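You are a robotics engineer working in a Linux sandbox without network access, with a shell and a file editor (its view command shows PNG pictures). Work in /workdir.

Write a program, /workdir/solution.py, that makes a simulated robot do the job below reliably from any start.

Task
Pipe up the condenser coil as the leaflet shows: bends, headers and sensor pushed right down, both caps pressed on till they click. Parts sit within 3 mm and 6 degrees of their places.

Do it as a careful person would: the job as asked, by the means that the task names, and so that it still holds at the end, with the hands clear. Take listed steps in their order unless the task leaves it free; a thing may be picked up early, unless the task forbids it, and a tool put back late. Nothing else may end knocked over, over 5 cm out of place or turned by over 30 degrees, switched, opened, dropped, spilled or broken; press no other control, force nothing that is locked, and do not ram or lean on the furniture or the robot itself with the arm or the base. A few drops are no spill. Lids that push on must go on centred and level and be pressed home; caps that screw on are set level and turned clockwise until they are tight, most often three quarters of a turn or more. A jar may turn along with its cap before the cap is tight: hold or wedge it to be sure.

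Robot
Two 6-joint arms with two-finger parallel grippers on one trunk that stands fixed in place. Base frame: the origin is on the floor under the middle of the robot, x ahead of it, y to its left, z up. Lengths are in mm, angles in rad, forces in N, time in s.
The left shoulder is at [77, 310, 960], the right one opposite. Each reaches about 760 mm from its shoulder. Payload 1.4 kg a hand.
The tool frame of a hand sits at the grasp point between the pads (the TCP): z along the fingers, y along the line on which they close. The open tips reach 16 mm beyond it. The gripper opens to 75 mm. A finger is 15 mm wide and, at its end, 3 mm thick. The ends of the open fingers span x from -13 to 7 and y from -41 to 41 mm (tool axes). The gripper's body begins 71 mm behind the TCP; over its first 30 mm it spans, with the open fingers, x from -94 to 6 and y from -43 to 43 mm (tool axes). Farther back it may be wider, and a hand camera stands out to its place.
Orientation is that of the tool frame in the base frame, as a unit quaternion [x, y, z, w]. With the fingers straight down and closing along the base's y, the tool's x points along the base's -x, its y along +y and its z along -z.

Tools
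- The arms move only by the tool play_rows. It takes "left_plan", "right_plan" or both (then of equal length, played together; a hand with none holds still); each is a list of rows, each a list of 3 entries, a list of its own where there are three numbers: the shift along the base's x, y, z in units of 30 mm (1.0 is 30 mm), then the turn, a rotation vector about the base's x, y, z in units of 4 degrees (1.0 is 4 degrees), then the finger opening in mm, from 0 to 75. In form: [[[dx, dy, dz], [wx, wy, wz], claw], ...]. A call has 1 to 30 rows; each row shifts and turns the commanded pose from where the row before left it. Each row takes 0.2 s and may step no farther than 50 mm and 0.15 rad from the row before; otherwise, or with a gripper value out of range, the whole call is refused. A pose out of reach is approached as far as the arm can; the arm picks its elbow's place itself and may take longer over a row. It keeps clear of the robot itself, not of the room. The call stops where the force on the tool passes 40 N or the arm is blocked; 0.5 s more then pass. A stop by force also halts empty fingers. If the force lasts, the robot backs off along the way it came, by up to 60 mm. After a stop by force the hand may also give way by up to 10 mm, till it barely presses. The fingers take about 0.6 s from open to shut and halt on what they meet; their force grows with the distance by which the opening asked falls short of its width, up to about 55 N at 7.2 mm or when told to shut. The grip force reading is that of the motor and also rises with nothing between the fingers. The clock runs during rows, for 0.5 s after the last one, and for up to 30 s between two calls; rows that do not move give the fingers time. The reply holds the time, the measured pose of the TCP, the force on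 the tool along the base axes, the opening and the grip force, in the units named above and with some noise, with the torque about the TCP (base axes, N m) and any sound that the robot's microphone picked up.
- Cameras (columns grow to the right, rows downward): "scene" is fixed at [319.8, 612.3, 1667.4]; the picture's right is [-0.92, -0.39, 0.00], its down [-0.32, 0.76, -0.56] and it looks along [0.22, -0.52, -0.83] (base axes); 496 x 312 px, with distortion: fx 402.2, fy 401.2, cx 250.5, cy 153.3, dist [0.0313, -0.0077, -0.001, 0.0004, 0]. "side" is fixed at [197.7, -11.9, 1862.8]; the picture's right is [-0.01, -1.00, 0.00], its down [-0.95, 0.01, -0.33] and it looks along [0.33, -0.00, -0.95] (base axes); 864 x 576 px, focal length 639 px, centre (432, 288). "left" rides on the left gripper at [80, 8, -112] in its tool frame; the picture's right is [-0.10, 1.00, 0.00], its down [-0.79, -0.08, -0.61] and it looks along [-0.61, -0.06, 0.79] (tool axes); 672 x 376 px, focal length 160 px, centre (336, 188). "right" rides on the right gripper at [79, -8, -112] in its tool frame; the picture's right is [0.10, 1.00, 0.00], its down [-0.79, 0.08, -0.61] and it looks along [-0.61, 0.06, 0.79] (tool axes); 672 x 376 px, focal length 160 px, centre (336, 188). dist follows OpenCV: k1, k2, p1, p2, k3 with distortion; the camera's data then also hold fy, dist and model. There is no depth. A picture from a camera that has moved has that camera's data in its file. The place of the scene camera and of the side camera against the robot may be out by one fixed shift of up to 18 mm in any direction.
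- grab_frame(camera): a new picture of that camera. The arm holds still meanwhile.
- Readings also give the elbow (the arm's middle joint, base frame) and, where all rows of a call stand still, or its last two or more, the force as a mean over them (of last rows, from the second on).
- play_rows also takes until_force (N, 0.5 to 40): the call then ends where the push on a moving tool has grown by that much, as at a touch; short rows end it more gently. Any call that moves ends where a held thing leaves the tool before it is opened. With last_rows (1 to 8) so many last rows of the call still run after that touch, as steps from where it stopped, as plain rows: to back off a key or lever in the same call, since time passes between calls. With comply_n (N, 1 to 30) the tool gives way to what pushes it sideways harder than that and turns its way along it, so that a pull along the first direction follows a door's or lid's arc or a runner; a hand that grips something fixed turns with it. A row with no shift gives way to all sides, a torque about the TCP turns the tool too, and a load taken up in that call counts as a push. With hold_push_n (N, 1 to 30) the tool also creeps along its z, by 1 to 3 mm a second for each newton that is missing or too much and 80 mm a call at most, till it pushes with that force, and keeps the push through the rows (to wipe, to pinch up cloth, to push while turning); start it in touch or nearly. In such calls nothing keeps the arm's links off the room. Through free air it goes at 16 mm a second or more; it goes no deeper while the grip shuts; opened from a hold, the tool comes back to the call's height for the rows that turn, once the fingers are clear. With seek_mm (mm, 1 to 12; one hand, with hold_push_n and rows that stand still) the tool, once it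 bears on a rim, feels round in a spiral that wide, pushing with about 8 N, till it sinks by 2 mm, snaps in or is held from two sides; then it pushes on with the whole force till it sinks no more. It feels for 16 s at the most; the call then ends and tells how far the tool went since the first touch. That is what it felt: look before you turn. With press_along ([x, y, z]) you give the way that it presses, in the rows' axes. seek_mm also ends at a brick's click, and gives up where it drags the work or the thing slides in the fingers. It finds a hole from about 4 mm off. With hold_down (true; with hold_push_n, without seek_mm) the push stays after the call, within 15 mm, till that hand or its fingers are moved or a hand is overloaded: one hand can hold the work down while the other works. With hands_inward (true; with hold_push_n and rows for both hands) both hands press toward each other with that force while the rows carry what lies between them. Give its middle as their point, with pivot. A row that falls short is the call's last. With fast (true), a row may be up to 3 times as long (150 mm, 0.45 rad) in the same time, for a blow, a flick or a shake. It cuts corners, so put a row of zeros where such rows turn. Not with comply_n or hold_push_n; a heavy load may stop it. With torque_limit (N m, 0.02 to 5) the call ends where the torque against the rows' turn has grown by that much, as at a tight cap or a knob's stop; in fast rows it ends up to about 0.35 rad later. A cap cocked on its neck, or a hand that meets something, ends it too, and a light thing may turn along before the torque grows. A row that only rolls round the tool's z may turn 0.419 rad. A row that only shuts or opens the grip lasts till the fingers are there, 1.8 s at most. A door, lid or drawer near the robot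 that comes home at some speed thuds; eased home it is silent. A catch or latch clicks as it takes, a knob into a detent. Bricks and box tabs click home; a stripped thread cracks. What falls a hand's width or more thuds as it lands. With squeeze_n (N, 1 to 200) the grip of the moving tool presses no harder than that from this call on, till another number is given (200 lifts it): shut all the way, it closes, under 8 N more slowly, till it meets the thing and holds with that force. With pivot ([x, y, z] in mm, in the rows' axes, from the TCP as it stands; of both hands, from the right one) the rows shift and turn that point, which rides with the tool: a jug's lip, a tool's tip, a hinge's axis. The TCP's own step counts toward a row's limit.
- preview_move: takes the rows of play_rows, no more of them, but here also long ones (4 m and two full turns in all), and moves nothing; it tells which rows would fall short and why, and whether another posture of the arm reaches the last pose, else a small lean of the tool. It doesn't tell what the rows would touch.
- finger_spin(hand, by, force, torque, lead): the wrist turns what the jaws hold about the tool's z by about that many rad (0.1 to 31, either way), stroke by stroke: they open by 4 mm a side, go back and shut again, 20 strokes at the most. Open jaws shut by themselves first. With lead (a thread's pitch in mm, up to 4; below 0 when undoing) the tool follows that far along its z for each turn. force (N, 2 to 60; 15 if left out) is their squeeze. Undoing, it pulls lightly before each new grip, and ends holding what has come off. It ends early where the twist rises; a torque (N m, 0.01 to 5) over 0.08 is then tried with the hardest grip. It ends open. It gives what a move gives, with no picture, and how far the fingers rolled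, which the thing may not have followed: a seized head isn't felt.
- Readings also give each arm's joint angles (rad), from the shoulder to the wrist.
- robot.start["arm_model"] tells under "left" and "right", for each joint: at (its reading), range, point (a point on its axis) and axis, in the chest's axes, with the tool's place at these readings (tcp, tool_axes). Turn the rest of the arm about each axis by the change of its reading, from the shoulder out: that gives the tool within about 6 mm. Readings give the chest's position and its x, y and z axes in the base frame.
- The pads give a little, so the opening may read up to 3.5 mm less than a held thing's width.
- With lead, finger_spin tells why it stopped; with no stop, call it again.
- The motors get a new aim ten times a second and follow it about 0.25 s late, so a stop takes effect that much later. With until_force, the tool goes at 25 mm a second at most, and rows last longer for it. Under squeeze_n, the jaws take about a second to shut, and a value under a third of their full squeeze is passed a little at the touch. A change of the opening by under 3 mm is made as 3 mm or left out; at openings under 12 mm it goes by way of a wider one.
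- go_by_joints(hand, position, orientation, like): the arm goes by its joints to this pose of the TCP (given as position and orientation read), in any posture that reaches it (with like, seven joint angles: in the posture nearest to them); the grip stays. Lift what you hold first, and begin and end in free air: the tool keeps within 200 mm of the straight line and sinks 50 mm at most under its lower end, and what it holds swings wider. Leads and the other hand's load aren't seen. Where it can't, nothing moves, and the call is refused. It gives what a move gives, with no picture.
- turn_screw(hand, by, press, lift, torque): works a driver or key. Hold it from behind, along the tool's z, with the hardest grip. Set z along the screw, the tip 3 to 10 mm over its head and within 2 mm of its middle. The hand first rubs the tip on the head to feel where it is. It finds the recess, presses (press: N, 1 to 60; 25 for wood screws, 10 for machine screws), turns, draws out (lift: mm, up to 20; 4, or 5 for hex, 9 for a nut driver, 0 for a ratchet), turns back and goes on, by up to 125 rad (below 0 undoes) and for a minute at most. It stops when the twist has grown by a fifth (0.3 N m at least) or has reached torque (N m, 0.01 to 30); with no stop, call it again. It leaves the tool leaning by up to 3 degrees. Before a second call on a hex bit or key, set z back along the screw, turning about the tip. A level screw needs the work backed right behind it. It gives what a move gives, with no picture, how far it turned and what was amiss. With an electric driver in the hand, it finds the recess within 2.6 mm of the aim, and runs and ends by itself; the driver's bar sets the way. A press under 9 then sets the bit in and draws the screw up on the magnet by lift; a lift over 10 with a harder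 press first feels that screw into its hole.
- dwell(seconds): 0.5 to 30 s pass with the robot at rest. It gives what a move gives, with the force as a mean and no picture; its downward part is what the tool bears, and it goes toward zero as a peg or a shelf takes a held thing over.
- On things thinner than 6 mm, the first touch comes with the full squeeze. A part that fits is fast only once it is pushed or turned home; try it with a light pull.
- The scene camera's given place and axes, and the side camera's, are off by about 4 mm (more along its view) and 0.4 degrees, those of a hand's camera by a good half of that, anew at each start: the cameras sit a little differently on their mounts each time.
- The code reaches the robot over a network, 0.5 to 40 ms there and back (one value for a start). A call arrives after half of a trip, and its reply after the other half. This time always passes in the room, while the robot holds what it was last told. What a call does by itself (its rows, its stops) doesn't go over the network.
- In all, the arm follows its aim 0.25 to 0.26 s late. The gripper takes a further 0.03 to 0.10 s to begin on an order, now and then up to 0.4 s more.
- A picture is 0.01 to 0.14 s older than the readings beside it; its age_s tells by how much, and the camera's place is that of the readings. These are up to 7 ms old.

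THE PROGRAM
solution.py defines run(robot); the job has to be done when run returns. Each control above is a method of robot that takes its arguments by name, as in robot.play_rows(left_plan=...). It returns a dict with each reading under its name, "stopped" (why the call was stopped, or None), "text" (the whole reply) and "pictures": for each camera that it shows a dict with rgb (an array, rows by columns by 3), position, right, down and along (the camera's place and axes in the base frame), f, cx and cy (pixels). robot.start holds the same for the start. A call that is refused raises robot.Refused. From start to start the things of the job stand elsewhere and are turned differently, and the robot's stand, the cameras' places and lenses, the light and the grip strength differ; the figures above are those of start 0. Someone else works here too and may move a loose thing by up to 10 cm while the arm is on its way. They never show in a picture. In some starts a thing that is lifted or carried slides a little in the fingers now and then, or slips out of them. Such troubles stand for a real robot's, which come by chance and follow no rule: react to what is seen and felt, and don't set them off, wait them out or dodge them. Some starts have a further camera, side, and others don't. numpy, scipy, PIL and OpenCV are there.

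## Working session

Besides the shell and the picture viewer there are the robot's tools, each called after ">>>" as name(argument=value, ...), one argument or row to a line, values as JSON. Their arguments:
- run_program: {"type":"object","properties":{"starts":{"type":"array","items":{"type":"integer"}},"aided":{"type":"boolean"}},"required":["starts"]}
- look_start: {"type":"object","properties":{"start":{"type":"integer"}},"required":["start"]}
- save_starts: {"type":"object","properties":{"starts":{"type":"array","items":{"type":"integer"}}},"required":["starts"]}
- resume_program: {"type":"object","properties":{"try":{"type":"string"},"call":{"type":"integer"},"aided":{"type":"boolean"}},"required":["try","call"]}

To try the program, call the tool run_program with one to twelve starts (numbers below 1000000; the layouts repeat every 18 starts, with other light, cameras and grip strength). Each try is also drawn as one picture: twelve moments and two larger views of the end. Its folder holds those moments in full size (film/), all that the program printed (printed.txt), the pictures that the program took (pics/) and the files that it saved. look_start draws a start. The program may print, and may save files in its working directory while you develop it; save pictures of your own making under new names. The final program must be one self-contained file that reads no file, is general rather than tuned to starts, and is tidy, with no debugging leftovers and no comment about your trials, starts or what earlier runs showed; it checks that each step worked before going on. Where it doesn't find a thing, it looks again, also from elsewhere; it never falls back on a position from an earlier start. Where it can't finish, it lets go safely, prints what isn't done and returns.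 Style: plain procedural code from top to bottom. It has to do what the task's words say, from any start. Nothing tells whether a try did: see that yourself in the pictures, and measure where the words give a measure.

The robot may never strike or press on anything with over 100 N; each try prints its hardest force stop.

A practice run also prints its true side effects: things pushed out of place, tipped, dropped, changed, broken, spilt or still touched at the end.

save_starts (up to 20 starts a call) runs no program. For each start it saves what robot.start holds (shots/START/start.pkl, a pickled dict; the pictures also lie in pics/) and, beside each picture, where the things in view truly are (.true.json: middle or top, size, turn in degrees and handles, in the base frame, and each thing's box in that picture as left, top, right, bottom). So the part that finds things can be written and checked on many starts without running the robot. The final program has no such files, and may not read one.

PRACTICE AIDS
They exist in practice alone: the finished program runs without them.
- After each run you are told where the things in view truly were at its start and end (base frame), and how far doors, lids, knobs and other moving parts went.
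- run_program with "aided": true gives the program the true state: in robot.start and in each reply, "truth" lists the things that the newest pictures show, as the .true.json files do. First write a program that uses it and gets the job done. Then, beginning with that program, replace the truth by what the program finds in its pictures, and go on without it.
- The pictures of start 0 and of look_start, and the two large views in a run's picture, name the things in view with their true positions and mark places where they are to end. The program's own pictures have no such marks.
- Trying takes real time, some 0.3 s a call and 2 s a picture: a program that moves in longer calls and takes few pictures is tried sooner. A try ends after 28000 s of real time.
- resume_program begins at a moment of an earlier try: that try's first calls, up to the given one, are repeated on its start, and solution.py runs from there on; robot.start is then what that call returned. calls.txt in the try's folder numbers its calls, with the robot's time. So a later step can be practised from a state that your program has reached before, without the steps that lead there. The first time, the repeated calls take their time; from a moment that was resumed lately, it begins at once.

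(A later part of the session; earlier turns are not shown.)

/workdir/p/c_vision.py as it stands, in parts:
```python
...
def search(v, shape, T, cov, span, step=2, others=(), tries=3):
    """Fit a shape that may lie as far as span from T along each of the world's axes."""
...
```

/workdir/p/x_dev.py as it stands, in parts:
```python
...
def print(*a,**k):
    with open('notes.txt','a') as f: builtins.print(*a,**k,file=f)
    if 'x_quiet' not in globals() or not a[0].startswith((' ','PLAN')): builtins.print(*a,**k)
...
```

```bash
cd /workdir; cat p/h_work.py
```

```text
# ---------------------------------------------------------------- taking a part and seating it

def part_pose(hand):
    return tool_pose(hand) @ camera_mount(hand) @ S.arms[hand].held.grip


def foot(hand):
    """The foot of the held part, in the tool's axes."""
    return (camera_mount(hand) @ S.arms[hand].held.grip)[:3, 3]


def holding(hand, T):
    """The tool pose that puts the held part at T."""
    return T @ inv(camera_mount(hand) @ S.arms[hand].held.grip)


def check_hold(hand):
    if S.reading[hand + '_width'] < 6:
        raise Trouble('the part is not in the hand')


def pick(option):
    """Look at the part from three heights on the way down to it, and grip it."""
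    hand, part, g = option.hand, option.part, option.grasp
    arm, opening, others = S.arms[hand], opening_for(part.kind, g.width), scenery([part])
    use(hand)
    travel(hand, raised(hand, part.T @ g.T, 60), opening)
    v = glance(hand)
    f = search(v, part.shape, part.T, resting(part.T, 8, 2, 1), (14, 14, 0), others=others)
    keep('pre', v, Tp=f.T, kind=part.kind); note('found', f.score, f.count, deg(untwist(inv(part.T) @ f.T)))
    if f.score < 0.35 or np.linalg.norm((f.T - part.T)[:3, 3]) > 10:
        raise Trouble('the part is not where it was')
    shake = adjoint(g.T) @ spread(0.7, 1.3, 0.7, 0.15, 0.15, 0.15) @ adjoint(g.T).T
    for height, within in ((25, 3), (0, 1.8), (0, 1.8), (0, 1.8)):
        part.T = f.T
        settle(hand, raised(hand, f.T @ g.T, height) if height else f.T @ g.T, PAD, within, height=within + 1)
        v = glance(hand)
        f = fit([v], part.shape, f.T, f.cov + shake, (4, 3, 2, 1.5, 1.5), others)
        aside = carry(inv(tool_pose(hand)) @ f.T @ g.T, PAD) - PAD
        keep('pre', v, Tp=f.T, kind=part.kind); note('found', f.score, f.count, deg(untwist(inv(part.T) @ f.T)), aside)
        if f.points > 40 and f.score < 0.3:
            raise Trouble('the part is not where it was')
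        if height == 0 and np.linalg.norm(aside) < 3.2:
            break
    part.grip = part.gripped = inv(tool_pose(hand) @ frame(p=(0, aside[1], 0)) @ camera_mount(hand)) @ f.T
    width = set_fingers(hand, 0)
    note('grip', width, g.width)
    if not g.width - 5 < width < g.width + 3:
        set_fingers(hand, opening)
        raise Trouble('the grip missed')
    arm.held, part.T, part.done = part, None, False


def lift(hand, height):
    if glide(hand, up(height) @ tool_pose(hand)):
        raise Trouble('the part could not be lifted')
    check_hold(hand)


def see_held(hand):
    """Correct the arm's place and the grip on the held part from a picture, also where it has slid in the fingers."""
    check_hold(hand)
    part, v, others = S.arms[hand].held, look(hand), scenery()
    T = v.T @ part.gripped
    A = adjoint(inv(T) @ tool_pose(hand) @ frame(p=PAD))
    firm, loose, far = spread(1, 1, 1, 2, 2, 2), A @ spread(2.5, 1, 2.5, 5, 6, 5) @ A.T, (6, 4, 3, 2, 1.5, 1.5)
    if part.kind in CAPS:  # a header swings easily in the fingers, and shows it well
        f = fit([v], part.shape, v.T @ part.grip, loose, far, others, T)
    else:
        f = fit([v], part.shape, v.T @ part.grip, firm, others=others, expected=T)
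    keep('held', v, Tp=f.T, kind=part.kind, gripped=T); note('held', v.anchored, untwist(S.arms[hand].drift)[:3], f.score, f.count, deg(untwist(inv(T) @ f.T)), S.reading[hand + '_width'])
    for doubt, poor, gain in ((firm, 0.72, 1.25), (loose, 0.55, 1.4)):
        if f.score < poor:
            doubt = doubt + resting(T, 0, 6, 0)
            slid = max((fit([v], part.shape, up(-drop) @ T, doubt, far, others, T) for drop in (-4, 0, 4, 8, 12)), key=worth)
            if slid.score > 0.6 and worth(slid) > gain * worth(f):
                f, part.gripped = slid, inv(v.T) @ slid.T
            keep('slid', v, Tp=slid.T, kind=part.kind); note('slid', slid.score, slid.count, f is slid, (slid.T - T)[:3, 3], deg(untwist(inv(T) @ slid.T))[3:])
    part.grip = inv(v.T) @ f.T


def best_way(hand, seat):
    """The way round in which the held part, as it is gripped, goes best into its seat."""
    targets, maps, width = np.array(ways_round(S.arms[hand].held.kind, seat)), relief(), S.reading[hand + '_width']
    merit = fitness(hand, up(4) @ holding(hand, targets), maps, gripper_points(width + 4))
    if merit.max() < NEVER / 2:
        raise Trouble('the grip does not suit the seat')
    return targets[np.argmax(merit + np.maximum(fitness(hand, holding(hand, targets), maps, gripper_points(width + CLEAR)), -50))]


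def skid(hand, T):
    """How far the foot of a part held at T skids on a rim for each mm that the hand goes on down."""
    q, point = joints_for(hand, holding(hand, T)), foot(hand)
    way = carry(forward(hand, q + torques(hand, q, [0, 0, 0.01], point) / STIFFNESS), point) - carry(forward(hand, q), point)
    return way * [1, 1, 0] / way[2]


def proud(hand, target):
    """How high the held part is above its seat."""
    check_hold(hand)
    return (part_pose(hand) - target)[2, 3]


def half_span(kind):
    """How far a part's legs are from its middle."""
    return 2 * PITCH if kind in CAPS else PITCH / 2 * (kind == 'bend')


def astray(kind, T, target):
    """How far beside its place the worse leg of a part is."""
    legs = [[s * half_span(kind), 0, 0] for s in (1, -1)]
    return np.linalg.norm((carry(T, legs) - carry(target, legs))[:, :2], axis=1).max()


def line_up(hand, T):
    """Bring the held part to T in free air, by eye."""
    kind = S.arms[hand].held.kind
    settle(hand, holding(hand, up(9) @ T), foot(hand), 3, height=6)
    for count in range(5):
        see_held(hand)
        note('hover', (part_pose(hand) - T)[:3, 3], np.degrees(part_pose(hand)[:2, 2]), astray(kind, part_pose(hand), T))
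        if count and astray(kind, part_pose(hand), T) < 1.4 + half_span(kind) / 100:
            break
        settle(hand, holding(hand, T), foot(hand), 1.1, 3)


def wiggle(hand, T, sunk):
    """Press the held part lightly on a rim while circling and twisting it a little, until it sinks that far."""
    twisting = min(140 / max(half_span(S.arms[hand].held.kind), 1), 6)
    for first in range(0, 60, 20):
        way = []
        for k in range(first, first + 20):
            size = min(k / 14, 1)
            shift = at(3 * size * np.cos(k * 0.24), 3 * size * np.sin(k * 0.24), 0, twisting * size * np.sin(k * 0.55))
            q = joints_for(hand, holding(hand, T @ shift))
            way.append(q + torques(hand, q, [0, 0, -1.7], foot(hand)) / STIFFNESS)
        if play(hand, steps(hand, commanded(hand), way[0], 5) + trembling(way, 1.4, 1.4)) or proud(hand, T) < -sunk:
            break


def away(hand, T):
    """The level direction from the hand's camera to a part held at T, along which it is judged least well."""
    sight = (T - holding(hand, T) @ camera_mount(hand))[:3, 3] * [1, 1, 0]
    return sight / np.linalg.norm(sight)


def hemmed_in(hand):
    """Whether the held part is stopped both ways when it is nudged to and fro, as it is inside a tube but not beside it."""
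    T = part_pose(hand)
    for way in (-away(hand, T), away(hand, T)):
        glide(hand, holding(hand, frame(p=8 * way) @ T), 2)
        note('nudged', (part_pose(hand) - T)[:3, 3] @ way, (part_pose(hand) - T)[:3, 3])
        if (part_pose(hand) - T)[:3, 3] @ way > 5:
            return False
    glide(hand, holding(hand, T), 2)
    return True


def insert(hand, target, depth, beyond):
    """Lower the held part into its seat, aiming that far beyond it. Tells whether it is seen to have gone in."""
    aim = frame(p=beyond * away(hand, target) - 3 * skid(hand, target)) @ target
    note('aim', (aim - target)[:2, 3])
    line_up(hand, up(depth + 7) @ aim)
    for height in (depth - 7, max(depth - 14, -2)):
        glide(hand, holding(hand, up(height) @ aim), 1.5)
        note('sunk', (part_pose(hand) - target)[:3, 3], np.degrees(part_pose(hand)[:2, 2]))
    if proud(hand, target) > depth - 6:
        wiggle(hand, target @ up(depth - 1), 5)
        note('wiggled', (part_pose(hand) - target)[:3, 3], np.degrees(part_pose(hand)[:2, 2]))
    if not -6 < proud(hand, target) < depth - 5:
        return False
    glide(hand, holding(hand, up(max(proud(hand, target) - 5, -2)) @ target), 1.5)
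    see_held(hand)
    note('centred', (part_pose(hand) - target)[:3, 3], np.degrees(part_pose(hand)[:2, 2]), astray(S.arms[hand].held.kind, part_pose(hand), target))
    return astray(S.arms[hand].held.kind, part_pose(hand), target) < 4.5 and -6 < proud(hand, target) < depth - 5


def push_down(hand, target):
    """Take the held part right down in its seat and hold it upright there."""
    for force in (0, 4, 0):
        if proud(hand, target) < 4 and lean_of(part_pose(hand)) < 2:
            break
        if force and proud(hand, target) >= 4:
            glide(hand, holding(hand, target), 3, force, foot(hand))
        glide(hand, holding(hand, up(-2) @ target), 2)
        see_held(hand)
        note('pushed', (part_pose(hand) - target)[:3, 3], np.degrees(part_pose(hand)[:2, 2]))


def thrust(hand, target, forces):
    """Lean on the held part as hard as the wrist allows, then give it short thrusts until it is heard to click.

    This ends at once where the part turns out not to rest on anything.
    """
    T, point = holding(hand, up(proud(hand, target)) @ target), foot(hand)
    rest = joints_for(hand, T)
    yields = torques(hand, rest, [0, 0, -1], point) / STIFFNESS
    steady = min(7, 0.11 / abs(yields[3:]).max())
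    base = rest + yields * steady
    stopped = glide(hand, T, 8, steady, point)
    for force in forces:
        if stopped or clicked() or proud(hand, target) < -7:
            break
        way = steps(hand, base, rest + yields * force, 140, 0.4)
        stopped = play(hand, steps(hand, commanded(hand), base, 10)) or play(hand, way + way[-2::-1] + [base], fast=True)
        note('thrust', force, (part_pose(hand) - target)[:3, 3], S.heard)
    glide(hand, holding(hand, up(np.clip(proud(hand, target), -1, 4)) @ target), 8)


def clicked():
    return any('snap' in sound or 'click' in sound for sound in S.heard)


def release(hand, T):
    """Let go of the held part, which is expected at T, and lift the hand clear."""
    arm = S.arms[hand]
    part, arm.held = arm.held, None
    part.T = T
    set_fingers(hand, min(S.reading[hand + '_width'] + CLEAR, 75))
    glide(hand, raised(hand, tool_pose(hand), 30))
    return part


def stand(hand, T):
    """Stand the held part on the table at about T."""
    travel(hand, raised(hand, holding(hand, T), 45))
    see_held(hand)
    settle(hand, holding(hand, up(12) @ T), foot(hand), 3)
    see_held(hand)
    glide(hand, holding(hand, T), 1.5, 3.5, foot(hand))
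    note('stood', (part_pose(hand) - T)[:3, 3], np.degrees(part_pose(hand)[:2, 2]))
    release(hand, at(*part_pose(hand)[:2, 3], TABLE, yaw_of(part_pose(hand))))


def measure(views, part, target):
    """The best fit of a part that should be in its seat, from the nearest pictures together and from each alone."""
    near = sorted((v for v in views if v.anchored), key=lambda v: np.linalg.norm((v.T - target)[:3, 3]))[:3] or views[:1]
    others, doubt = scenery([part]), spread(0.8, 0.8, 5, 4, 4, 1.5)
    for group in [near] + [[v] for v in near if len(near) > 1]:
        f = fit(group, part.shape, target, doubt, (5, 4, 3, 2, 1.5, 1.5), others)
        keep('free', group[0], Tp=f.T, kind=part.kind); note('seen', part.kind, len(group), group[0].anchored, f.score, f.count, (f.T - target)[:3, 3], np.degrees(f.T[:2, 2]))
        if f.score > 0.55 and f.count > 25:
            return f.T
    return None


def judge(views, job):
    """Measure a job's part. Tells whether it is right down and upright, or None if the pictures do not show that.

    A cap that has clicked is one piece with its header, so that is measured in its place.
    """
    base = job.on or job
    T = measure(views, base.part, base.seat)
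    if T is None:
        return None
    good = abs(T - base.seat)[2, 3] < 2.5 and lean_of(T) < (3 if base.kind in CAPS else 8)
    base.part.T = base.seat if good else T
    job.part.T, job.part.done = base.part.T @ inv(base.seat) @ job.seat, good
    job.entered = astray(base.kind, T, base.seat) < 3.5 and (T - base.seat)[2, 3] < base.depth - 5
    base.part.done = base.part.done and job.entered
    return good


def close_views(hand, T):
    """Pictures of a place on the coil from several sides."""
    views, maps = [], relief()
    for bearing in (-40, 0, 40):
        options = np.array([pointing(*T[:3, 3] + [0, 0, z], bearing_of(hand, T) + bearing, tilt) @ up(-back)
                            for tilt in (35, 50) for z in (30, 60, 90) for back in (50, 90)])
        travel(hand, options[fitness(hand, up(-12) @ options, maps, gripper_points(75)).argmax()], 75)
        views.append(look(hand))
    return views


def put(hand, job):
    """Bring the held part over its seat and put it in; a cap until it clicks. Tells which way round it went in."""
    S.heard = []
    for beyond in (0, 2, -2, 0, 3.5, -3.5, 1, -1):
        target = best_way(hand, job.seat)
        travel(hand, raised(hand, holding(hand, target), job.depth + 35))
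        see_held(hand)
        if insert(hand, target, job.depth, beyond) and (job.kind != 'sensor' or hemmed_in(hand)):
            push_down(hand, target)
            if job.forces:
                thrust(hand, target, job.forces)
            if clicked() or not job.on:
                return target
        lift(hand, job.depth + 15 - proud(hand, target))
    raise Trouble('the part does not go home')


def leave(hand, job, target):
    """Let go of a part in its seat and check it, from several sides if need be."""
    job.part, job.seat = release(hand, target), target
    if not judge([look(hand)], job):
        verdict = judge(close_views(hand, target), job)
        if verdict is None:
            S.parts, job.part = [part for part in S.parts if part is not job.part], None
        if not verdict:
            raise Trouble('the part does not sit right')
```

```bash
cd /workdir; cat p/i_rake.py p/k_job.py p/x_dev.py p/x8.py
```

```text
# ---------------------------------------------------------------- fetching a cap that is out of reach

STROKE, BEHIND = 24, 25  # how far one stroke draws the cap, and how far behind the cap's middle the leg comes down


def near_hand(part):
    return 'left' if part.T[1, 3] > 0 else 'right'


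def within_reach(cap, T, maps, enough):
    """Whether a cap at T can be taken with some reach and room to spare."""
    hand = near_hand(cap)
    poses = at(*T[:3, 3], bearing_of(hand, T)) @ np.array([g.T for g in pinches(range(-45, 46, 15), range(26, 58, 4), 5, 0)])
    return fitness(hand, poses, maps, gripper_points(22 + CLEAR)).max() >= enough


def rake_poses(spot, bearing):
    """Header poses that dip one leg to the table at a spot, with the rest of the header nearer to the robot."""
    return np.array([at(*spot[:2], TABLE + 5.5, bearing + yaw) @ frame(turn('y', np.radians(dip))) @ at(-2 * PITCH, 0, 0, flip)
                     for yaw in range(-50, 51, 10) for dip in (8, 14) for flip in (0, 180)])


def rake_wish(header, cap):
    """For each hand, how well each grasp of the header suits raking the cap with it."""
    hand, grasps = near_hand(cap), np.array([g.T for g in GRASPS[header.kind]])
    bearing = bearing_of(hand, cap.T)
    spot = carry(at(*cap.T[:3, 3], bearing), (BEHIND, 0, 0))
    merit = np.max([reach_merit(hand, T @ grasps, (0, 30)) for T in rake_poses(spot, bearing)], 0)
    in_view = abs(carry_all(grasps, SIGHT[-1])[:, 1]) > 50
    by_stub = carry_all(grasps, PAD)[:, 2] > 70
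    return {side: np.where(by_stub & (side == hand), merit + 25 * in_view, NEVER) for side in SIDE}


def carry_all(poses, point):
    return poses[:, :3, :3] @ point + poses[:, :3, 3]


def plan_stroke(hand, cap):
    """The header's first pose, relative to the cap's place, and the pull that takes the cap towards a handy spot."""
    maps, with_cap, points, options = relief([cap]), relief(), hand_points(hand), []
    bearing, rim = bearing_of(hand, cap.T), np.vstack([ring((0, 0, 10), r, n=12) for r in (5, 11)])
    for angle in range(-75, 76, 15):
        way = turn('z', np.radians(bearing + angle))[:, 0]
        for length in range(10, 130, 6):
            goal = frame(p=cap.T[:3, 3] - way * length)
            room = clearance(maps, goal[None], rim)[0]
            if room < 2:
                break
            if within_reach(cap, goal, maps, 42):
                pull = -way * (min(length, STROKE) + BEHIND - 16)
                starts = rake_poses(cap.T[:3, 3] + way * BEHIND, bearing)
                merit = np.min([fitness(hand, frame(p=pull * t) @ holding(hand, starts), maps, points) for t in (0, 0.5, 1)], 0)
                merit -= 0.1 * abs(np.arange(len(starts)) // 4 - 5) * 10
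                start = frame(p=-cap.T[:3, 3] * [1, 1, 0]) @ starts[merit.argmax()]
                options.append((merit.max() - 0.3 * length + room, start, pull))
                break
    best = max(options, key=lambda option: option[0], default=(NEVER,))
    return best[1:] if best[0] > NEVER / 2 else None


def far_cap(header):
    """The cap that belongs on this header, if it stands out of reach."""
    for cap in S.parts:
        if cap.kind == CAPS.get(header.kind) and not on_coil(cap) and not within_reach(cap, cap.T, relief([header, cap]), 35):
            return cap
    return None


def follow(hand, cap):
    """Find the cap again near where it is expected. Tells whether it was seen; it must be if it is in plain view."""
    v = glance(hand)
    f = search(v, cap.shape, cap.T, resting(cap.T, 8, 1.5, 1), (16, 16, 0), others=scenery([cap]) + held_shape(hand, v.T))
    keep('rake', v, Tp=f.T, kind=cap.kind); note('follow', f.score, f.count, f.T[:3, 3], (f.T - cap.T)[:3, 3])
    if f.points > 60 and f.score < 0.3:
        raise Trouble('the cap is not where it was')
    if f.score > 0.5 and f.count > 15:
        cap.T = f.T
    return cap.T is f.T


def rake(hand, cap):
    """Draw a far cap nearer, stroke by stroke, with a leg of the held header."""
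    for _ in range(8):
        stroke = None if within_reach(cap, cap.T, relief([cap]), 37) else plan_stroke(hand, cap)
        if stroke is None:
            return
        start, pull = stroke
        note('stroke', cap.T[:2, 3], pull, yaw_of(start))
        travel(hand, raised(hand, holding(hand, at(*cap.T[:2, 3], 0) @ start), 50))
        see_held(hand)
        for height, within in ((30, 3), (22, 1.5)):
            follow(hand, cap)
            settle(hand, holding(hand, at(*cap.T[:2, 3], height) @ start), foot(hand), within)
        T, way = holding(hand, at(*cap.T[:2, 3], 0) @ start), pull / np.linalg.norm(pull)
        glide(hand, T)
        note('down', miss(hand, T, foot(hand)))
        glide(hand, frame(p=pull) @ T, 2)
        note('pulled', miss(hand, frame(p=pull) @ T, foot(hand)))
        glide(hand, frame(p=pull - 8 * way + [0, 0, 30]) @ T)
        cap.T = frame(p=pull - (BEHIND - 16) * way) @ cap.T
        if not follow(hand, cap):
            travel(hand, raised(hand, tool_pose(hand), 90))
            follow(hand, cap)


# ---------------------------------------------------------------- the job

TRIES = 6


def seat(a, b):
    """Where the foot of a part that joins two mouths belongs."""
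    across = MOUTHS[b] - MOUTHS[a]
    return S.coil @ at(*(MOUTHS[a] + MOUTHS[b])[:2] / 2, -12.5, np.degrees(np.arctan2(across[1], across[0])))


def list_jobs():
    """The leaflet's steps, each with the part's seat, how deep it goes in, the thrusts it may need and what it sits on."""
    def job(kind, T, depth=12.5, forces=(), on=None):
        return SimpleNamespace(kind=kind, seat=T, depth=depth, forces=forces, on=on, part=None, entered=False,
                               set_down=False, tries=0)

    in_rows, diagonal = [(1, 2), (5, 6), (9, 10), (13, 14), (17, 18), (21, 22)], [(8, 16), (3, 11), (12, 20), (7, 15)]
    headers = [job('inlet header', seat(0, 4)), job('outlet header', seat(19, 23))]
    caps = [job(CAPS[on.kind], on.seat @ up(81), 15, (16, 20, 25, 30, 36, 44, 52), on) for on in headers]
    sensor = job('sensor', S.coil @ at(*WELL) @ up(-24), 24, (12,))
    return [job('bend', seat(*pair)) for pair in in_rows + diagonal] + headers + caps + [sensor]


def finished(job):
    return job.part is not None and job.part.done


def free_hand():
    """Lift the working hand clear, and stand what it still holds on the table."""
    hand = S.busy
    if hand is None:
        return
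    arm = S.arms[hand]
    if arm.held and S.reading[hand + '_width'] < 6:
        arm.held = None
        S.parts = [part for part in S.parts if part.T is not None]
    glide(hand, raised(hand, tool_pose(hand), 40))
    if arm.held:
        spots = free_spots(arm.held.kind)
        merit = fitness(hand, holding(hand, spots), relief(), gripper_points(S.reading[hand + '_width'] + CLEAR))
        stand(hand, spots[np.argmax(merit - np.linalg.norm(spots[:, :2, 3] - [450, 200 * SIDE[hand]], axis=1) / 50)])


def attempt(job):
    """Take a part for this job and seat it, or bring it to where it can be gripped better."""
    parts = [job.part] if job.part else [part for part in S.parts if part.kind == job.kind and not on_coil(part)]
    if not parts:
        raise Trouble('the part is not found')
    cap = far_cap(parts[0]) if job.kind in CAPS else None
    option = cap and choose(parts, job, rake_wish(parts[0], cap))
    if not option:
        cap, option = None, choose(parts, job)
    if not option:
        if job.on and far_cap(job.on.part):  # the header has to come off again, to rake the cap nearer
            job.on.part.done = False
        raise Trouble('the part is out of reach')
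    say_plan(option)
    hand, in_place = option.hand, job.part and job.entered and option.direct and not cap
    pick(option)
    job.part, job.set_down = None, not option.direct
    if in_place:
        target = min(ways_round(job.kind, job.seat), key=lambda T: np.linalg.norm(T - part_pose(hand)))
        see_held(hand)
        push_down(hand, target)
        return leave(hand, job, target)
    lift(hand, 30)
    if cap:
        rake(hand, cap)
    if option.direct:
        leave(hand, job, put(hand, job))
    else:
        stand(hand, option.target)


def next_job(jobs):
    """The first step that is not done, can be done now and has not been given up."""
    ready = [job for job in jobs if not finished(job) and job.tries < TRIES and (job.on is None or finished(job.on))]
    return ready[0] if ready else None


def work(jobs):
    while next_job(jobs):
        job = next_job(jobs)
        try:
            if S.upset:
                free_hand()
                survey()
                S.upset = False
            attempt(job)
        except Trouble as trouble:
            print(f'{job.kind}: {trouble}', S.reading['time'], S.heard)
            S.upset = True
        job.tries += 1


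def inspect(jobs):
    """Measure all seated parts again from both hands."""
    views = []
    for hand, side in SIDE.items():
        use(hand)
        views += close_views(hand, S.coil @ at(0, 90 * side, 20))
    for v in views: keep('end', v, anchored=v.anchored)
    for job in filter(finished, jobs):
        if not any(other.on is job and other.part for other in jobs):
            judge(views, job)


def set_up(robot):
    S.robot, S.reading, S.random = robot, robot.start, np.random.default_rng(0)
    S.arms, S.parts, S.fixtures, S.heard, S.busy, S.upset = {}, [], [], [], None, True
    v = view(robot.start['pictures']['scene'])
    rough = spot_coil(v, np.array([640, 25, MOUTH]), (150, 225, 0), range(-12, 13, 4))
    S.coil = fit([v], COIL, rough, spread(10, 10, 0.1, 0.01, 0.01, 3), (2, 1.5, 1.5)).T
    for hand in SIDE:
        set_up_arm(hand)
    for hand in SIDE:
        travel(hand, rest_pose(hand))


import pickle, time
np.set_printoptions(precision=2, suppress=True, linewidth=200)
LOG=[]
def deg(v): return np.r_[v[:3],np.degrees(v[3:])]
def keep(tag,v,**k):
    LOG.append(dict(tag=tag,T=v.T,rgb=cv2.imencode('.jpg',v.rgb.astype(np.uint8)[...,::-1],[1,97,cv2.IMWRITE_JPEG_SAMPLING_FACTOR,cv2.IMWRITE_JPEG_SAMPLING_FACTOR_444])[1],f=v.f,c=v.c,dist=v.dist,blind=v.blind,coil=S.coil,parts=[(p.kind,p.T) for p in S.parts],time=S.reading['time'],truth=getattr(S,'truth',None),**k))
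def dump(): pickle.dump(LOG,open('log.pkl','wb'))
def truth(name,near=None):
    t=[a for a in S.truth if name in a['name']]
    if near is not None: t=[min(t,key=lambda a:np.linalg.norm(np.array(a['centre'])-near))]
    return t
import builtins
def print(*a,**k):
    with open('notes.txt','a') as f: builtins.print(*a,**k,file=f)
    if 'x_quiet' not in globals() or not a[0].startswith((' ','PLAN')): builtins.print(*a,**k)
def note(*a): print('   ',*[round(float(x),2) if isinstance(x,(float,np.floating)) else x for x in a])
def say_plan(o):
    T=o.part.T@o.grasp.T; U=o.target@o.grasp.T
    print('PLAN %.0fs'%S.reading['time'],'' if getattr(o,'direct',1) else 'VIA %s'%o.target[:2,3],o.part.kind,o.hand,round(o.merit),o.part.T[:3,3].round(),'tilt',round(180-lean_of(T)),'cant',round(np.degrees(np.arcsin(U[2,1]))),o.grasp.width,'margin',margin(o.hand,np.array([T,U])).round(),'gap',clearance(relief(),np.array([T,U]),gripper_points(opening_for(o.part.kind,o.grasp.width))))
x_quiet=1
def run(robot):
    jobs=[]
    try:
        grab=robot.grab_frame
        class Wrap:
            def __getattr__(self,n): return getattr(robot,n)
            def grab_frame(self,**k):
                r=grab(**k); S.truth=r.get('truth'); return r
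        set_up(Wrap()); jobs=list_jobs()
        work(jobs)
        inspect(jobs)
        work(jobs)
        use(None)
    finally:
        dump(); print('done',''.join(str(int(finished(j))) for j in jobs),S.reading['time'])
```

```bash
cd /workdir; cat t42.py; ls runs | tail -40 | tr '\n' ' '; cat lg.py; cat t25.py; cat t15.py | head -60
```

```text
# where the fingertips really gripped, in the part's frame
from lg import *
from t39 import groups
from t37 import tr,offset,MID
import re,os
for d in sys.argv[1:]:
    L=load(d); off=offset(L)
    if not np.isfinite(off).all(): off=np.array([9.3,-9,.8])
    st=open(f'runs/{d}/notes.txt').read(); blocks=st.split('PLAN ')[1:]
    info={}
    for b in blocks:
        t=int(b.split('s')[0]); m=re.search(r'grip (\S+) (\S+)',b); info[t]=(m.group(1) if m else None,'LOST' if 'left the tool' in b else '',b.count('aim'),'wig' if 'wiggled' in b else '',b.split('\n')[0].split('tilt')[1][:3])
    print('==',d)
    for pre,held in groups(L):
        if not pre or pre[0]['kind']!='bend' or not held: continue
        e=held[0]; err,t=tr(e,off)
        if t is None or np.linalg.norm(err)>8: continue
        T=frame(p=-err)@e['Tp']
        F=np.array([X for _,X in e['blind'][2:3]+e['blind'][5:6]]); tip=carry(inv(T),(F[0][0]+F[1][0])/2)
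        s=carry(inv(T),e['T'][:3,3]); ax=1 if abs(s[1])>abs(s[0]) else 0
        k=max(t for t in info if t<=pre[0]['time'])
        if ax: print('  %4d'%k,'past %5.1f height %5.1f'%(-tip[ax]*np.sign(s[ax]),tip[2]),*info[k])
019_start2 019_start7 020_start2 020_start7 021_start0 021_start12 021_start13 021_start14 021_start17 021_start3 021_start6 021_start9 022_start1 022_start2 022_start9 023_start9 024_start0 024_start6 025_start101 025_start104 025_start111 025_start113 026_start104 026_start111 026_start113 026_start118 026_start128 026_start139 027_start200 027_start201 027_start202 027_start203 027_start204 027_start205 027_start206 027_start207 027_start208 027_start209 027_start210 027_start211 import glob,sys
for f in sorted(glob.glob('/workdir/p/[a-w]_*.py')): exec(compile(open(f).read(),f,'exec'))
exec(open('/workdir/p/x_dev.py').read())
from mont import mont
class Entry(dict):
    def __getitem__(e,k):
        if k=='rgb':
            r=dict.__getitem__(e,'rgb'); return cv2.imdecode(r,1)[...,::-1].copy() if r.ndim<3 else r
        if k=='v': return SimpleNamespace(T=e['T'],rgb=e['rgb'].astype(np.float32),f=e['f'],c=e['c'],dist=e['dist'],blind=e['blind'])
        return dict.__getitem__(e,k)
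def load(d):
    return [Entry(e) for e in pickle.load(open(f'/workdir/runs/{d}/log.pkl','rb'))]
def rect(v,target,width=120,size=(400,320),marks=()):
    T=v.T; z=np.array(target,float)-T[:3,3]; f=size[0]*np.linalg.norm(z)/width; z/=np.linalg.norm(z); x=np.cross(z,(0,0,1)); x/=np.linalg.norm(x); y=np.cross(z,x)
    a,b=np.meshgrid(np.arange(size[0])-size[0]/2+.5,np.arange(size[1])-size[1]/2+.5)
    D=(a[...,None]*x+b[...,None]*y+f*z)@T[:3,:3]
    im=cv2.remap(np.ascontiguousarray(v.rgb[...,::-1]),pixels(v,D).astype(np.float32),None,cv2.INTER_CUBIC).clip(0,255).astype(np.uint8)
    for P,col in marks:
        P=P-T[:3,3]
        for p in P:
            if p@z>10: cv2.circle(im,(int(p@x/(p@z)*f+size[0]/2),int(p@y/(p@z)*f+size[1]/2)),1 if size[1]>500 else 0,col,-1)
    return im
def partview(e,kind='bend',width=120,size=(400,320),coil=True):
    v=e['v']; T=e['Tp']; oth=[x for k,t in e['parts'] if t is not None and np.linalg.norm(t[:3,3]-T[:3,3])>8 for x in moved(SHAPES[k],t)]
    m=[(carry(T,outline(v,SHAPES[kind],T,oth+moved(COIL,e['coil']))[:,:3]),(0,255,0))]
    if coil: m.append((carry(e['coil'],outline(v,COIL,e['coil'],oth+moved(SHAPES[kind],T))[:,:3]),(255,255,0)))
    return rect(v,carry(T,[0,0,15]),width,size,m)
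from t15 import *
def full(s):
    jobs=scene(s,False)
    B=[p.T[:2,3] for p in S.parts if p.kind=='bend' and p.T[2,3]>743]
    (x,y),(a,b),yaw=cv2.minAreaRect(np.array(B,np.float32)); 
    if a<b: a,yaw=b,yaw+90
    S.fixtures+=moved(box(SLATE,(-a/2-21,-34,TABLE),(a/2+21,34,BLOCK)),at(x,y,0,yaw))
    return jobs
def upto(jobs,n):
    for j in jobs[:n]:
        p=[p for p in S.parts if p.kind==j.kind and not p.done][0]; p.T=j.seat; p.done=True
if __name__=='__main__':
    jobs=full(3); upto(jobs,12)
    cap=[p for p in S.parts if p.kind=='red cap'][0]; print(cap.T[:3,3],S.coil[:3,3])
    maps=relief(); im=np.clip((maps[0]-735)*1.5,0,255).astype(np.uint8); cv2.imwrite('v/a.png',cv2.resize(im[130:380,300:620][::-1,::-1],None,fx=3,fy=3,interpolation=0))
    for hand in SIDE:
      for h in (5,8,11):
        print(hand,h)
        for t in range(0,70,6):
            G=pinches(range(-180,180,10),[t],h,22); P=cap.T[:3,3]; poses=at(*P)@np.array([g.T for g in G])
            c=clearance(maps,poses,gripper_points(38)); r=reach_merit(hand,poses)
            print('%2d'%t,''.join(' ' if b<0 else '.' if a<0 else str(int(min(a,9))) for a,b in zip(c,r)))
from t10 import *
def scene(s,skip_bends=True):
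    st=pickle.load(open(f'shots/{s}/start.pkl','rb'))
    S.robot=SimpleNamespace(start=st); S.reading=st; S.random=np.random.default_rng(0)
    S.arms, S.parts, S.fixtures, S.heard, S.busy = {}, [], [], [], None
    v = view(st['pictures']['scene'])
    S.coil = spot_coil(v, np.array([640, 25, MOUTH]), (150, 225, 0), range(-12, 13, 4))
    for h in SIDE: set_up_arm(h)
    for t in gettruth(s):
        for kind,key in KEY.items():
            if key in t['name']:
                T=at(*t['centre'][:2],t['foot_top_z'][0],t['yaw'])
                if 'header' in kind: S.fixtures+=moved(box(SLATE,(-102,-22,-5),(102,22,10)),T)
                S.parts.append(SimpleNamespace(kind=kind,shape=SHAPES[kind],T=T,done=False,grip=None))
    S.fixtures+=moved(box(SLATE,(-25,-25,TABLE),(25,25,BLOCK)),at(S.coil[0,3]-35,S.coil[1,3]-345,0))
    jobs=list_jobs()
    if skip_bends:
        for p,j in zip([p for p in S.parts if p.kind=='bend'],jobs): p.T=j.seat; p.done=True
    return jobs
if __name__=='__main__':
  for s in range(18):
    jobs=scene(s)
    for j,c in ((10,'red cap'),(11,'blue cap')):
        job=jobs[j]; h=[p for p in S.parts if p.kind==job.kind][0]; cap=[p for p in S.parts if p.kind==c][0]
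        if within_reach(cap,cap.T,relief([h,cap]),35): h.T=job.seat; continue
        t=time.time(); o=plan([h],job.seat,0,rake_wish(h,cap))
        if not o: print(s,c,'NO PLAN'); continue
        print(s,c,cap.T[:2,3],end=' '); say_plan(o)
        arm=S.arms[o.hand]; h.grip=inv(camera_mount(o.hand))@inv(o.grasp.T); arm.held=h; h.T=None; arm.opening=0; S.reading[o.hand+'_width']=15
        for k in range(6):
            if within_reach(cap,cap.T,relief([cap]),37): break
            r=plan_stroke(o.hand,cap)
            if r is None: print('   no stroke'); break
            st,pull=r; P=frame(p=cap.T[:3,3]*[1,1,0])@st
            print('     yaw',round(yaw_of(P)),'pull',pull[:2],'margin',margin(o.hand,holding(o.hand,np.array([P,up(35)@P]))),'gap',clearance(relief([cap]),holding(o.hand,P)[None],hand_points(o.hand)),'cam',carry(o.grasp.T,SIGHT[-1]))
            cap.T=frame(p=pull*(1-(BEHIND-16)/np.linalg.norm(pull)))@cap.T
        print('     %.0fs'%(time.time()-t)); arm.held=None; h.T=job.seat
```

```bash
cd /workdir; python3 t42.py 027_start204 027_start205 027_start206 027_start207 027_start208 027_start209 027_start210 027_start211 2>&1 | awk '{printf "%s | ", $0} /^==/{print ""}' | cut -c1-700; grep -h survey runs/027_*/notes.txt | cut -c1-330 | head -8; grep -h -B3 "left the tool" runs/025_start113/notes.txt runs/026_start113/notes.txt runs/027_start206/notes.txt | cut -c1-170
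```

```text
== 027_start204 | 
    57 past   1.5 height  11.8 49.3  1   48 |    166 past   1.1 height  13.1 49.3  1   52 |    242 past  -1.2 height  13.5 49.3  1   44 |    330 past  -1.3 height  15.5 48.4  1   42 |    420 past  -0.2 height  13.9 49.3  1   34 |    490 past  -1.6 height  12.4 49.3  1   38 | == 027_start205 | 
    58 past  -2.3 height  14.1 48.6 LOST 1 wig  50 |    257 past  -2.6 height  12.9 48.6 LOST 2 wig  56 |    595 past  -0.7 height  12.9 49.3  2 wig  50 | == 027_start206 | 
    58 past   1.6 height  12.4 49.2  1   52 |    151 past   1.1 height  11.0 49.3  1   56 |    224 past  -2.6 height  14.4 47.2  1   46 |    304 past  -0.4 height  14.3 49.2  1   48 |    381 past  -1.9 height  13.1 49.0  1   38 |    462 past  -2.5 height  12.5 49.2  1   44 | == 027_start207 | 
    58 past   1.2 height  12.9 49.2  1   42 |    405 past  -0.2 height  12.7 49.0  1   52 |    512 past  -1.7 height  13.2 49.2  1   36 |    583 past  -0.4 height  13.7 49.2  1   58 |    656 past  -0.9 height  14.1 49.2  1   34 |    732 past  -0.5 height  12.9 49.2  1   42 | == 027_start208 | 
    55 past   0.6 height  12.5 49.3  1 wig  50 |    151 past   3.0 height  12.0 49.3  1   54 |    244 past  -1.2 height  15.0 49.3  1   44 |    364 past  -0.9 height  12.8 49.3  1   44 |    453 past  -3.4 height  15.4 49.3  1   36 |    538 past  -0.3 height  12.0 49.3  1   38 | == 027_start209 | 
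    58 past   0.0 height  13.3 49.1  1   42 |    166 past  -3.3 height  14.3 48.3  1   52 |    236 past   1.1 height  16.3 48.9  1   36 |    304 past   0.3 height  12.6 49.1  1   52 |    384 past  -0.7 height  15.4 49.0  1   34 |    460 past  -1.3 height  14.9 48.4  1   52 | == 027_start210 | 
    57 past   1.0 height  11.0 49.3  1   36 |    151 past  -0.4 height  12.7 49.3  1   50 |    216 past   0.1 height  13.9 49.3  1   34 |    284 past  -2.9 height  14.4 48.8  1   42 |    360 past   0.8 height  14.1 49.3  1   34 |    438 past  -0.5 height  11.9 49.3  1   36 | == 027_start211 | 
    57 past  -0.8 height  14.0 48.5 LOST 1 wig  56 |    259 past   0.6 height  14.0 48.8  1   56 |    572 past   0.2 height  13.6 49.2  1   54 |    710 past   2.2 height  12.8 49.2  1   46 |    789 past  -0.7 height  13.3 49.2  1   52 |    893 past  -0.0 height  14.0 49.2  1   40 |   1002 past  -1.3 height  14.5 49.2  1   42 |   1080 past  -2.6 height  13.7 48.8  1   34 | 
    survey [] inl 0.61 0.80 0 out 0.62 0.89 0 ben 0.66 0.83 0 ben 0.65 0.78 0 ben 0.63 0.78 0 ben 0.62 0.85 0 ben 0.62 0.83 0 ben 0.61 0.83 0 ben 0.61 0.81 0 ben 0.61 0.85 0 ben 0.59 0.81 0 ben 0.58 0.87 0 red 0.82 0.96 0 blu 0.90 0.98 0 sen 0.84 0.95 0
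    survey [] inl 0.57 0.65 0 out 0.61 0.90 0 red 0.82 0.75 0 blu 0.89 0.96 0 sen 0.84 0.90 0
    survey [] inl 0.61 0.80 0 out 0.54 0.88 0 ben 0.64 0.74 0 ben 0.61 0.78 0 ben 0.61 0.84 0 ben 0.61 0.86 0 ben 0.61 0.80 0 ben 0.60 0.85 0 ben 0.60 0.85 0 ben 0.58 0.88 0 ben 0.58 0.82 0 ben 0.58 0.78 0 red 0.83 0.89 0 blu 0.87 0.99 0 sen 0.82 0.93 0
    survey [('bend', 1)] inl 0.62 0.86 0 out 0.57 0.87 0 ben 0.60 0.82 0 ben 0.59 0.86 0 ben 0.59 0.83 0 ben 0.58 0.82 0 ben 0.58 0.83 0 ben 0.58 0.86 0 ben 0.58 0.88 0 ben 0.57 0.87 0 ben 0.56 0.83 0 red 0.88 0.94 0 blu 0.90 0.99 0 sen 0.84 0.95 0
    survey [('bend', 1)] inl 0.61 0.79 0 out 0.57 0.87 0 ben 0.60 0.87 0 ben 0.60 0.84 0 ben 0.59 0.84 0 ben 0.58 0.84 0 ben 0.57 0.82 0 ben 0.57 0.89 0 ben 0.57 0.86 0 ben 0.56 0.37 0 ben 0.56 0.84 0 red 0.88 0.84 0 blu 0.90 0.99 0 sen 0.83 0.97 0
    survey [('bend', 1)] inl 0.56 0.59 0 out 0.57 0.86 0 ben 0.59 0.80 0 ben 0.58 0.86 0 ben 0.58 0.83 0 ben 0.57 0.81 0 ben 0.56 0.43 0 ben 0.56 0.70 90 ben 0.55 0.85 0 ben 0.55 0.90 0 ben 0.51 0.85 0 red 0.75 0.76 0 blu 0.91 0.99 0 sen 0.79 0.95 0
    survey [] inl 0.54 0.85 0 out 0.55 0.87 0 ben 0.61 0.76 0 ben 0.58 0.75 0 ben 0.57 0.73 0 ben 0.57 0.79 0 ben 0.57 0.81 0 ben 0.56 0.70 0 ben 0.55 0.77 0 ben 0.54 0.72 0 ben 0.52 0.81 0 ben 0.51 0.81 0 red 0.88 0.98 0 blu 0.88 0.90 0 sen 0.80 0.87 0
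    survey [] inl 0.54 0.80 0 out 0.56 0.85 0 ben 0.63 0.90 90 ben 0.58 0.82 0 ben 0.58 0.78 0 ben 0.54 0.83 0 red 0.89 0.90 0 blu 0.87 0.89 0 sen 0.80 0.85 0
    settle [-0.52  0.23  1.16]
    found 0.67 83 [-0.22  0.46  0.44  0.02 -0.01 -0.  ] [-0.87 -0.01  0.85]
    grip 49.1 50.8
    STOP stopped in row 12 (right hand): the held thing left the tool; the commanded pose is now the measured one
--
    settle [0.71 0.52 0.16]
    found 0.87 199 [ 0.24  0.38 -0.71  0.01 -0.04  0.06] [0.41 0.08 1.09]
    grip 11.1 12.7
    STOP stopped in row 12 (left hand): the held thing left the tool; the commanded pose is now the measured one
--
    settle [-0.87  1.47 -1.2 ]
    found 0.85 167 [ 0.08 -0.61 -0.24 -0.06  0.01 -0.16] [-1.46 -1.93 -0.  ]
    grip 11.2 12.7
    STOP stopped in row 5 (left hand): the held thing left the tool; the commanded pose is now the measured one
--
    settle [ 0.3  -0.89  0.55]
    found 0.44 353 [-2.47 -0.18 -1.55 -0.    0.29 -0.11] [1.52 0.03 2.43]
    grip 13.2 15.8
    STOP stopped in row 11 (left hand): the held thing left the tool; the commanded pose is now the measured one
```

```bash
cd /workdir; grep -h PLAN runs/027_start208/notes.txt runs/027_start210/notes.txt | cut -c1-150; cat t17.py; cat t14.py
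```

```text
PLAN 55s  bend left 92 [497. 176. 745.] tilt 50 cant 0 50.8 margin [34. 30.] gap [2. 4.]
PLAN 151s  bend right 91 [ 518. -202.  745.] tilt 54 cant 0 50.8 margin [22. 31.] gap [2. 4.]
PLAN 244s  bend left 93 [499. 134. 746.] tilt 44 cant 0 50.8 margin [44. 27.] gap [2. 4.]
PLAN 364s  bend right 93 [ 516. -159.  746.] tilt 44 cant 0 50.8 margin [34. 29.] gap [4. 2.]
PLAN 453s  bend left 95 [502.  92. 746.] tilt 36 cant 0 50.8 margin [52. 31.] gap [2. 4.]
PLAN 538s  bend right 94 [ 513. -117.  746.] tilt 38 cant 0 50.8 margin [42. 25.] gap [4. 2.]
PLAN 615s  bend left 112 [506.   8. 746.] tilt 36 cant 0 12.7 margin [66. 32.] gap [6. 6.]
PLAN 726s  bend right 108 [509. -33. 746.] tilt 57 cant 0 12.7 margin [58. 28.] gap [6. 6.]
PLAN 819s  bend left 110 [504.  51. 746.] tilt 48 cant 0 12.7 margin [60. 27.] gap [6. 6.]
PLAN 907s  bend right 110 [511. -75. 746.] tilt 45 cant 0 12.7 margin [68. 33.] gap [6. 6.]
PLAN 997s  inlet header left 113 [646. 270. 744.] tilt 56 cant 0 15.8 margin [42. 32.] gap [ 4. 12.]
PLAN 1088s  outlet header right 116 [ 711. -255.  746.] tilt 56 cant 0 12.7 margin [44. 36.] gap [ 6. 12.]
PLAN 1184s  red cap left 118 [506. 328. 739.] tilt 52 cant 0 22 margin [46. 20.] gap [4. 8.]
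PLAN 1286s  blue cap right 125 [ 557. -340.  740.] tilt 44 cant 0 18 margin [70. 29.] gap [4. 8.]
PLAN 1376s  sensor right 128 [ 452. -281.  740.] tilt 49 cant 0 16 margin [51. 37.] gap [12.  0.]
PLAN 57s  bend left 108 [351. 207. 742.] tilt 36 cant 0 50.8 margin [65. 33.] gap [6. 2.]
PLAN 151s  bend right 120 [ 465. -244.  740.] tilt 50 cant 0 50.8 margin [43. 26.] gap [6. 4.]
PLAN 216s  bend left 95 [468. 202. 746.] tilt 34 cant 0 50.8 margin [35. 48.] gap [4. 2.]
PLAN 284s  bend right 109 [466. -92. 746.] tilt 42 cant 0 50.8 margin [47. 33.] gap [4. 4.]
PLAN 360s  bend left 110 [468. 160. 746.] tilt 34 cant 0 50.8 margin [42. 60.] gap [4. 4.]
PLAN 438s  bend right 95 [466. -50. 746.] tilt 36 cant 0 50.8 margin [55. 25.] gap [4. 2.]
PLAN 505s  bend left 113 [467.  -8. 746.] tilt 24 cant 0 12.7 margin [52. 37.] gap [6. 6.]
PLAN 578s  bend right 109 [467.  76. 746.] tilt 54 cant 0 12.7 margin [50. 26.] gap [6. 6.]
PLAN 666s  bend left 112 [467.  34. 746.] tilt 33 cant 0 12.7 margin [69. 27.] gap [6. 6.]
PLAN 764s VIA [370.   0.] bend left 120 [467. 118. 747.] tilt 6 cant 0 12.7 margin [38. 40.] gap [ 6. 12.]
PLAN 817s  bend right 122 [367.   4. 740.] tilt 48 cant 0 12.7 margin [61. 69.] gap [6. 6.]
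PLAN 887s  inlet header left 115 [638. 350. 746.] tilt 40 cant 0 15.8 margin [40. 27.] gap [ 4. 12.]
PLAN 961s  outlet header right 169 [ 627. -221.  745.] tilt 68 cant 0 12.7 margin [42. 53.] gap [ 6. 12.]
PLAN 1162s  red cap left 126 [500. 351. 741.] tilt 42 cant 0 22 margin [66. 30.] gap [4. 8.]
PLAN 1250s  blue cap right 124 [ 722. -304.  741.] tilt 52 cant 0 18 margin [23. 52.] gap [4. 8.]
PLAN 1336s  sensor right 130 [ 629. -316.  741.] tilt 55 cant 0 16 margin [66. 35.] gap [8. 2.]
from t15 import *
for s in map(int,sys.argv[1:]):
    jobs=scene(s,False)
    B=[p.T[:2,3] for p in S.parts if p.kind=='bend' and p.T[2,3]>743]
    (x,y),(a,b),yaw=cv2.minAreaRect(np.array(B,np.float32)); 
    if a<b: a,yaw=b,yaw+90
    S.fixtures+=moved(box(SLATE,(-a/2-21,-34,TABLE),(a/2+21,34,BLOCK)),at(x,y,0,yaw))
    print('==',s,S.coil[:2,3])
    for j in jobs:
      for k in range(3):
        parts=[p for p in S.parts if p.kind==j.kind and not p.done]; t=time.time()
        o=choose(parts,j)
        if not o: print('NO PLAN',j.kind); parts[0].T=j.seat; parts[0].done=True; break
        T=o.part.T@o.grasp.T; U=o.target@o.grasp.T
        m=margin(o.hand,np.array([T,U])); g=clearance(relief(),np.array([T,U]),gripper_points(opening_for(o.part.kind,o.grasp.width)))
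        if k or not o.direct or m.min()<10 or g.min()<2 or (clearance(relief(),T[None],SIGHT)<0).any(): print(k,'%.0fs'%(time.time()-t),'' if o.direct else 'VIA %s'%o.target[:2,3],'sight',clearance(relief(),T[None],SIGHT),end=' '); say_plan(o)
        o.part.T=o.target; o.part.done=o.direct; j.set_down=not o.direct
        if o.direct: break
from lg import *
d=sys.argv[1]; t0,t1=map(float,sys.argv[2:4]); tags=sys.argv[4].split(',') if len(sys.argv)>4 else ['pre','held','free']
L=[e for e in load(d) if t0<=e['time']<=t1 and e['tag'] in tags][:15]
mont([partview(e,e['kind'],220 if 'header' in e['kind'] else 120) for e in L],min(len(L),int(sys.argv[5]) if len(sys.argv)>5 else 3),'v/a.png',['%s %.0f'%(e['tag'],e['time']) for e in L])
```

```bash
cd /workdir; cat > t43.py <<'E'
import re,glob,sys,numpy as np,collections
H=collections.defaultdict(list);F=collections.defaultdict(list);P=collections.defaultdict(list)
for f in [f for g in sys.argv[1:] for f in glob.glob(f'runs/{g}/notes.txt')]:
    for b in open(f).read().split('PLAN ')[1:]:
        k=re.search(r'(bend|header|cap|sensor)',b).group(1); w=re.search(r'cant \S+ (\S+)',b).group(1)
        if k=='bend': k+=w
        L=b.split('\n')
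        for i,l in enumerate(L):
            m=re.match(r'\s+held \S+ \[.*?\] (\S+) (\d+)',l)
            if m:
                s,c=float(m.group(1)),int(m.group(2))
                for l2 in L[i+1:i+3]:
                    m2=re.match(r'\s+slid (\S+) (\d+) True',l2)
                    if m2: s,c=float(m2.group(1)),int(m2.group(2))
                    if 'slid' not in l2: break
                H[k].append((s,c,f[5:17]))
            if l.strip().startswith('grip'):
                m=re.match(r'\s+found (\S+) (\d+)',L[i-1]); F[k].append((float(m.group(1)),int(m.group(2)),f[5:17]))
        m=re.search(r'found (\S+) (\d+)',b)
        if m: P[k].append((float(m.group(1)),int(m.group(2)),f[5:17]))
for n,D in (('held',H),('last',F),('first',P)):
    for k,v in D.items():
        a=np.array([x[:2] for x in v]); print(n,k,len(v),np.percentile(a[:,0],[2,5,10,50]).round(2),np.percentile(a[:,1],[2,10,50]).round(),[(s,c,f[-3:]) for s,c,f in sorted(v)[:5]])
E
python3 t43.py '027*'
```

```text
held bend50.8 283 [0.05 0.06 0.07 0.82] [ 11.  16. 118.] [(0.04, 8, '205'), (0.04, 9, '205'), (0.04, 9, '205'), (0.05, 8, '205'), (0.05, 8, '205')]
held bend12.7 114 [0.62 0.64 0.66 0.74] [ 77.  94. 146.] [(0.51, 100, '210'), (0.59, 93, '209'), (0.62, 116, '210'), (0.63, 87, '210'), (0.63, 88, '210')]
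held header 76 [0.65 0.7  0.73 0.82] [258. 355. 565.] [(0.58, 393, '204'), (0.61, 410, '204'), (0.69, 445, '204'), (0.7, 322, '208'), (0.7, 467, '204')]
held cap 108 [0.   0.05 0.12 0.74] [ 0.  9. 52.] [(0.0, 0, '209'), (0.0, 0, '209'), (0.0, 0, '209'), (0.0, 0, '209'), (0.05, 3, '209')]
held sensor 50 [0.63 0.67 0.69 0.8 ] [64. 69. 89.] [(0.6, 64, '207'), (0.63, 69, '207'), (0.67, 72, '207'), (0.67, 76, '207'), (0.68, 63, '210')]
last bend50.8 49 [0.19 0.44 0.59 0.78] [ 1. 47. 90.] [(0.0, 0, '209'), (0.2, 1, '207'), (0.4, 2, '209'), (0.49, 57, '206'), (0.57, 59, '208')]
last bend12.7 27 [0.69 0.72 0.74 0.82] [127. 130. 161.] [(0.67, 141, '206'), (0.71, 157, '210'), (0.73, 145, '208'), (0.74, 147, '204'), (0.75, 178, '210')]
last header 18 [0.35 0.42 0.65 0.82] [273. 425. 630.] [(0.31, 232, '206'), (0.44, 353, '206'), (0.74, 489, '204'), (0.75, 612, '205'), (0.77, 568, '211')]
last cap 16 [0.46 0.57 0.77 0.95] [26. 54. 78.] [(0.38, 15, '209'), (0.63, 52, '208'), (0.91, 92, '210'), (0.92, 81, '209'), (0.93, 55, '205')]
last sensor 7 [0.83 0.84 0.84 0.9 ] [ 96.  98. 104.] [(0.83, 99, '204'), (0.85, 99, '205'), (0.9, 96, '211'), (0.9, 104, '208'), (0.91, 113, '206')]
first bend50.8 49 [0.66 0.7  0.77 0.9 ] [100. 123. 151.] [(0.63, 146, '210'), (0.66, 158, '206'), (0.68, 149, '210'), (0.74, 156, '210'), (0.77, 153, '211')]
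first bend12.7 27 [0.78 0.78 0.8  0.86] [154. 169. 206.] [(0.77, 244, '211'), (0.78, 159, '210'), (0.79, 184, '210'), (0.8, 170, '208'), (0.82, 208, '204')]
first header 19 [0.53 0.63 0.77 0.9 ] [319. 334. 483.] [(0.46, 312, '206'), (0.65, 406, '206'), (0.8, 528, '205'), (0.86, 391, '211'), (0.86, 681, '204')]
first cap 16 [0.98 0.98 0.98 0.99] [ 65. 106. 121.] [(0.98, 48, '209'), (0.98, 109, '204'), (0.98, 112, '211'), (0.98, 134, '210'), (0.98, 138, '209')]
first sensor 9 [0.32 0.32 0.33 0.93] [ 27.  27. 136.] [(0.32, 27, '209'), (0.33, 27, '209'), (0.88, 124, '206'), (0.92, 130, '207'), (0.93, 142, '211')]
```

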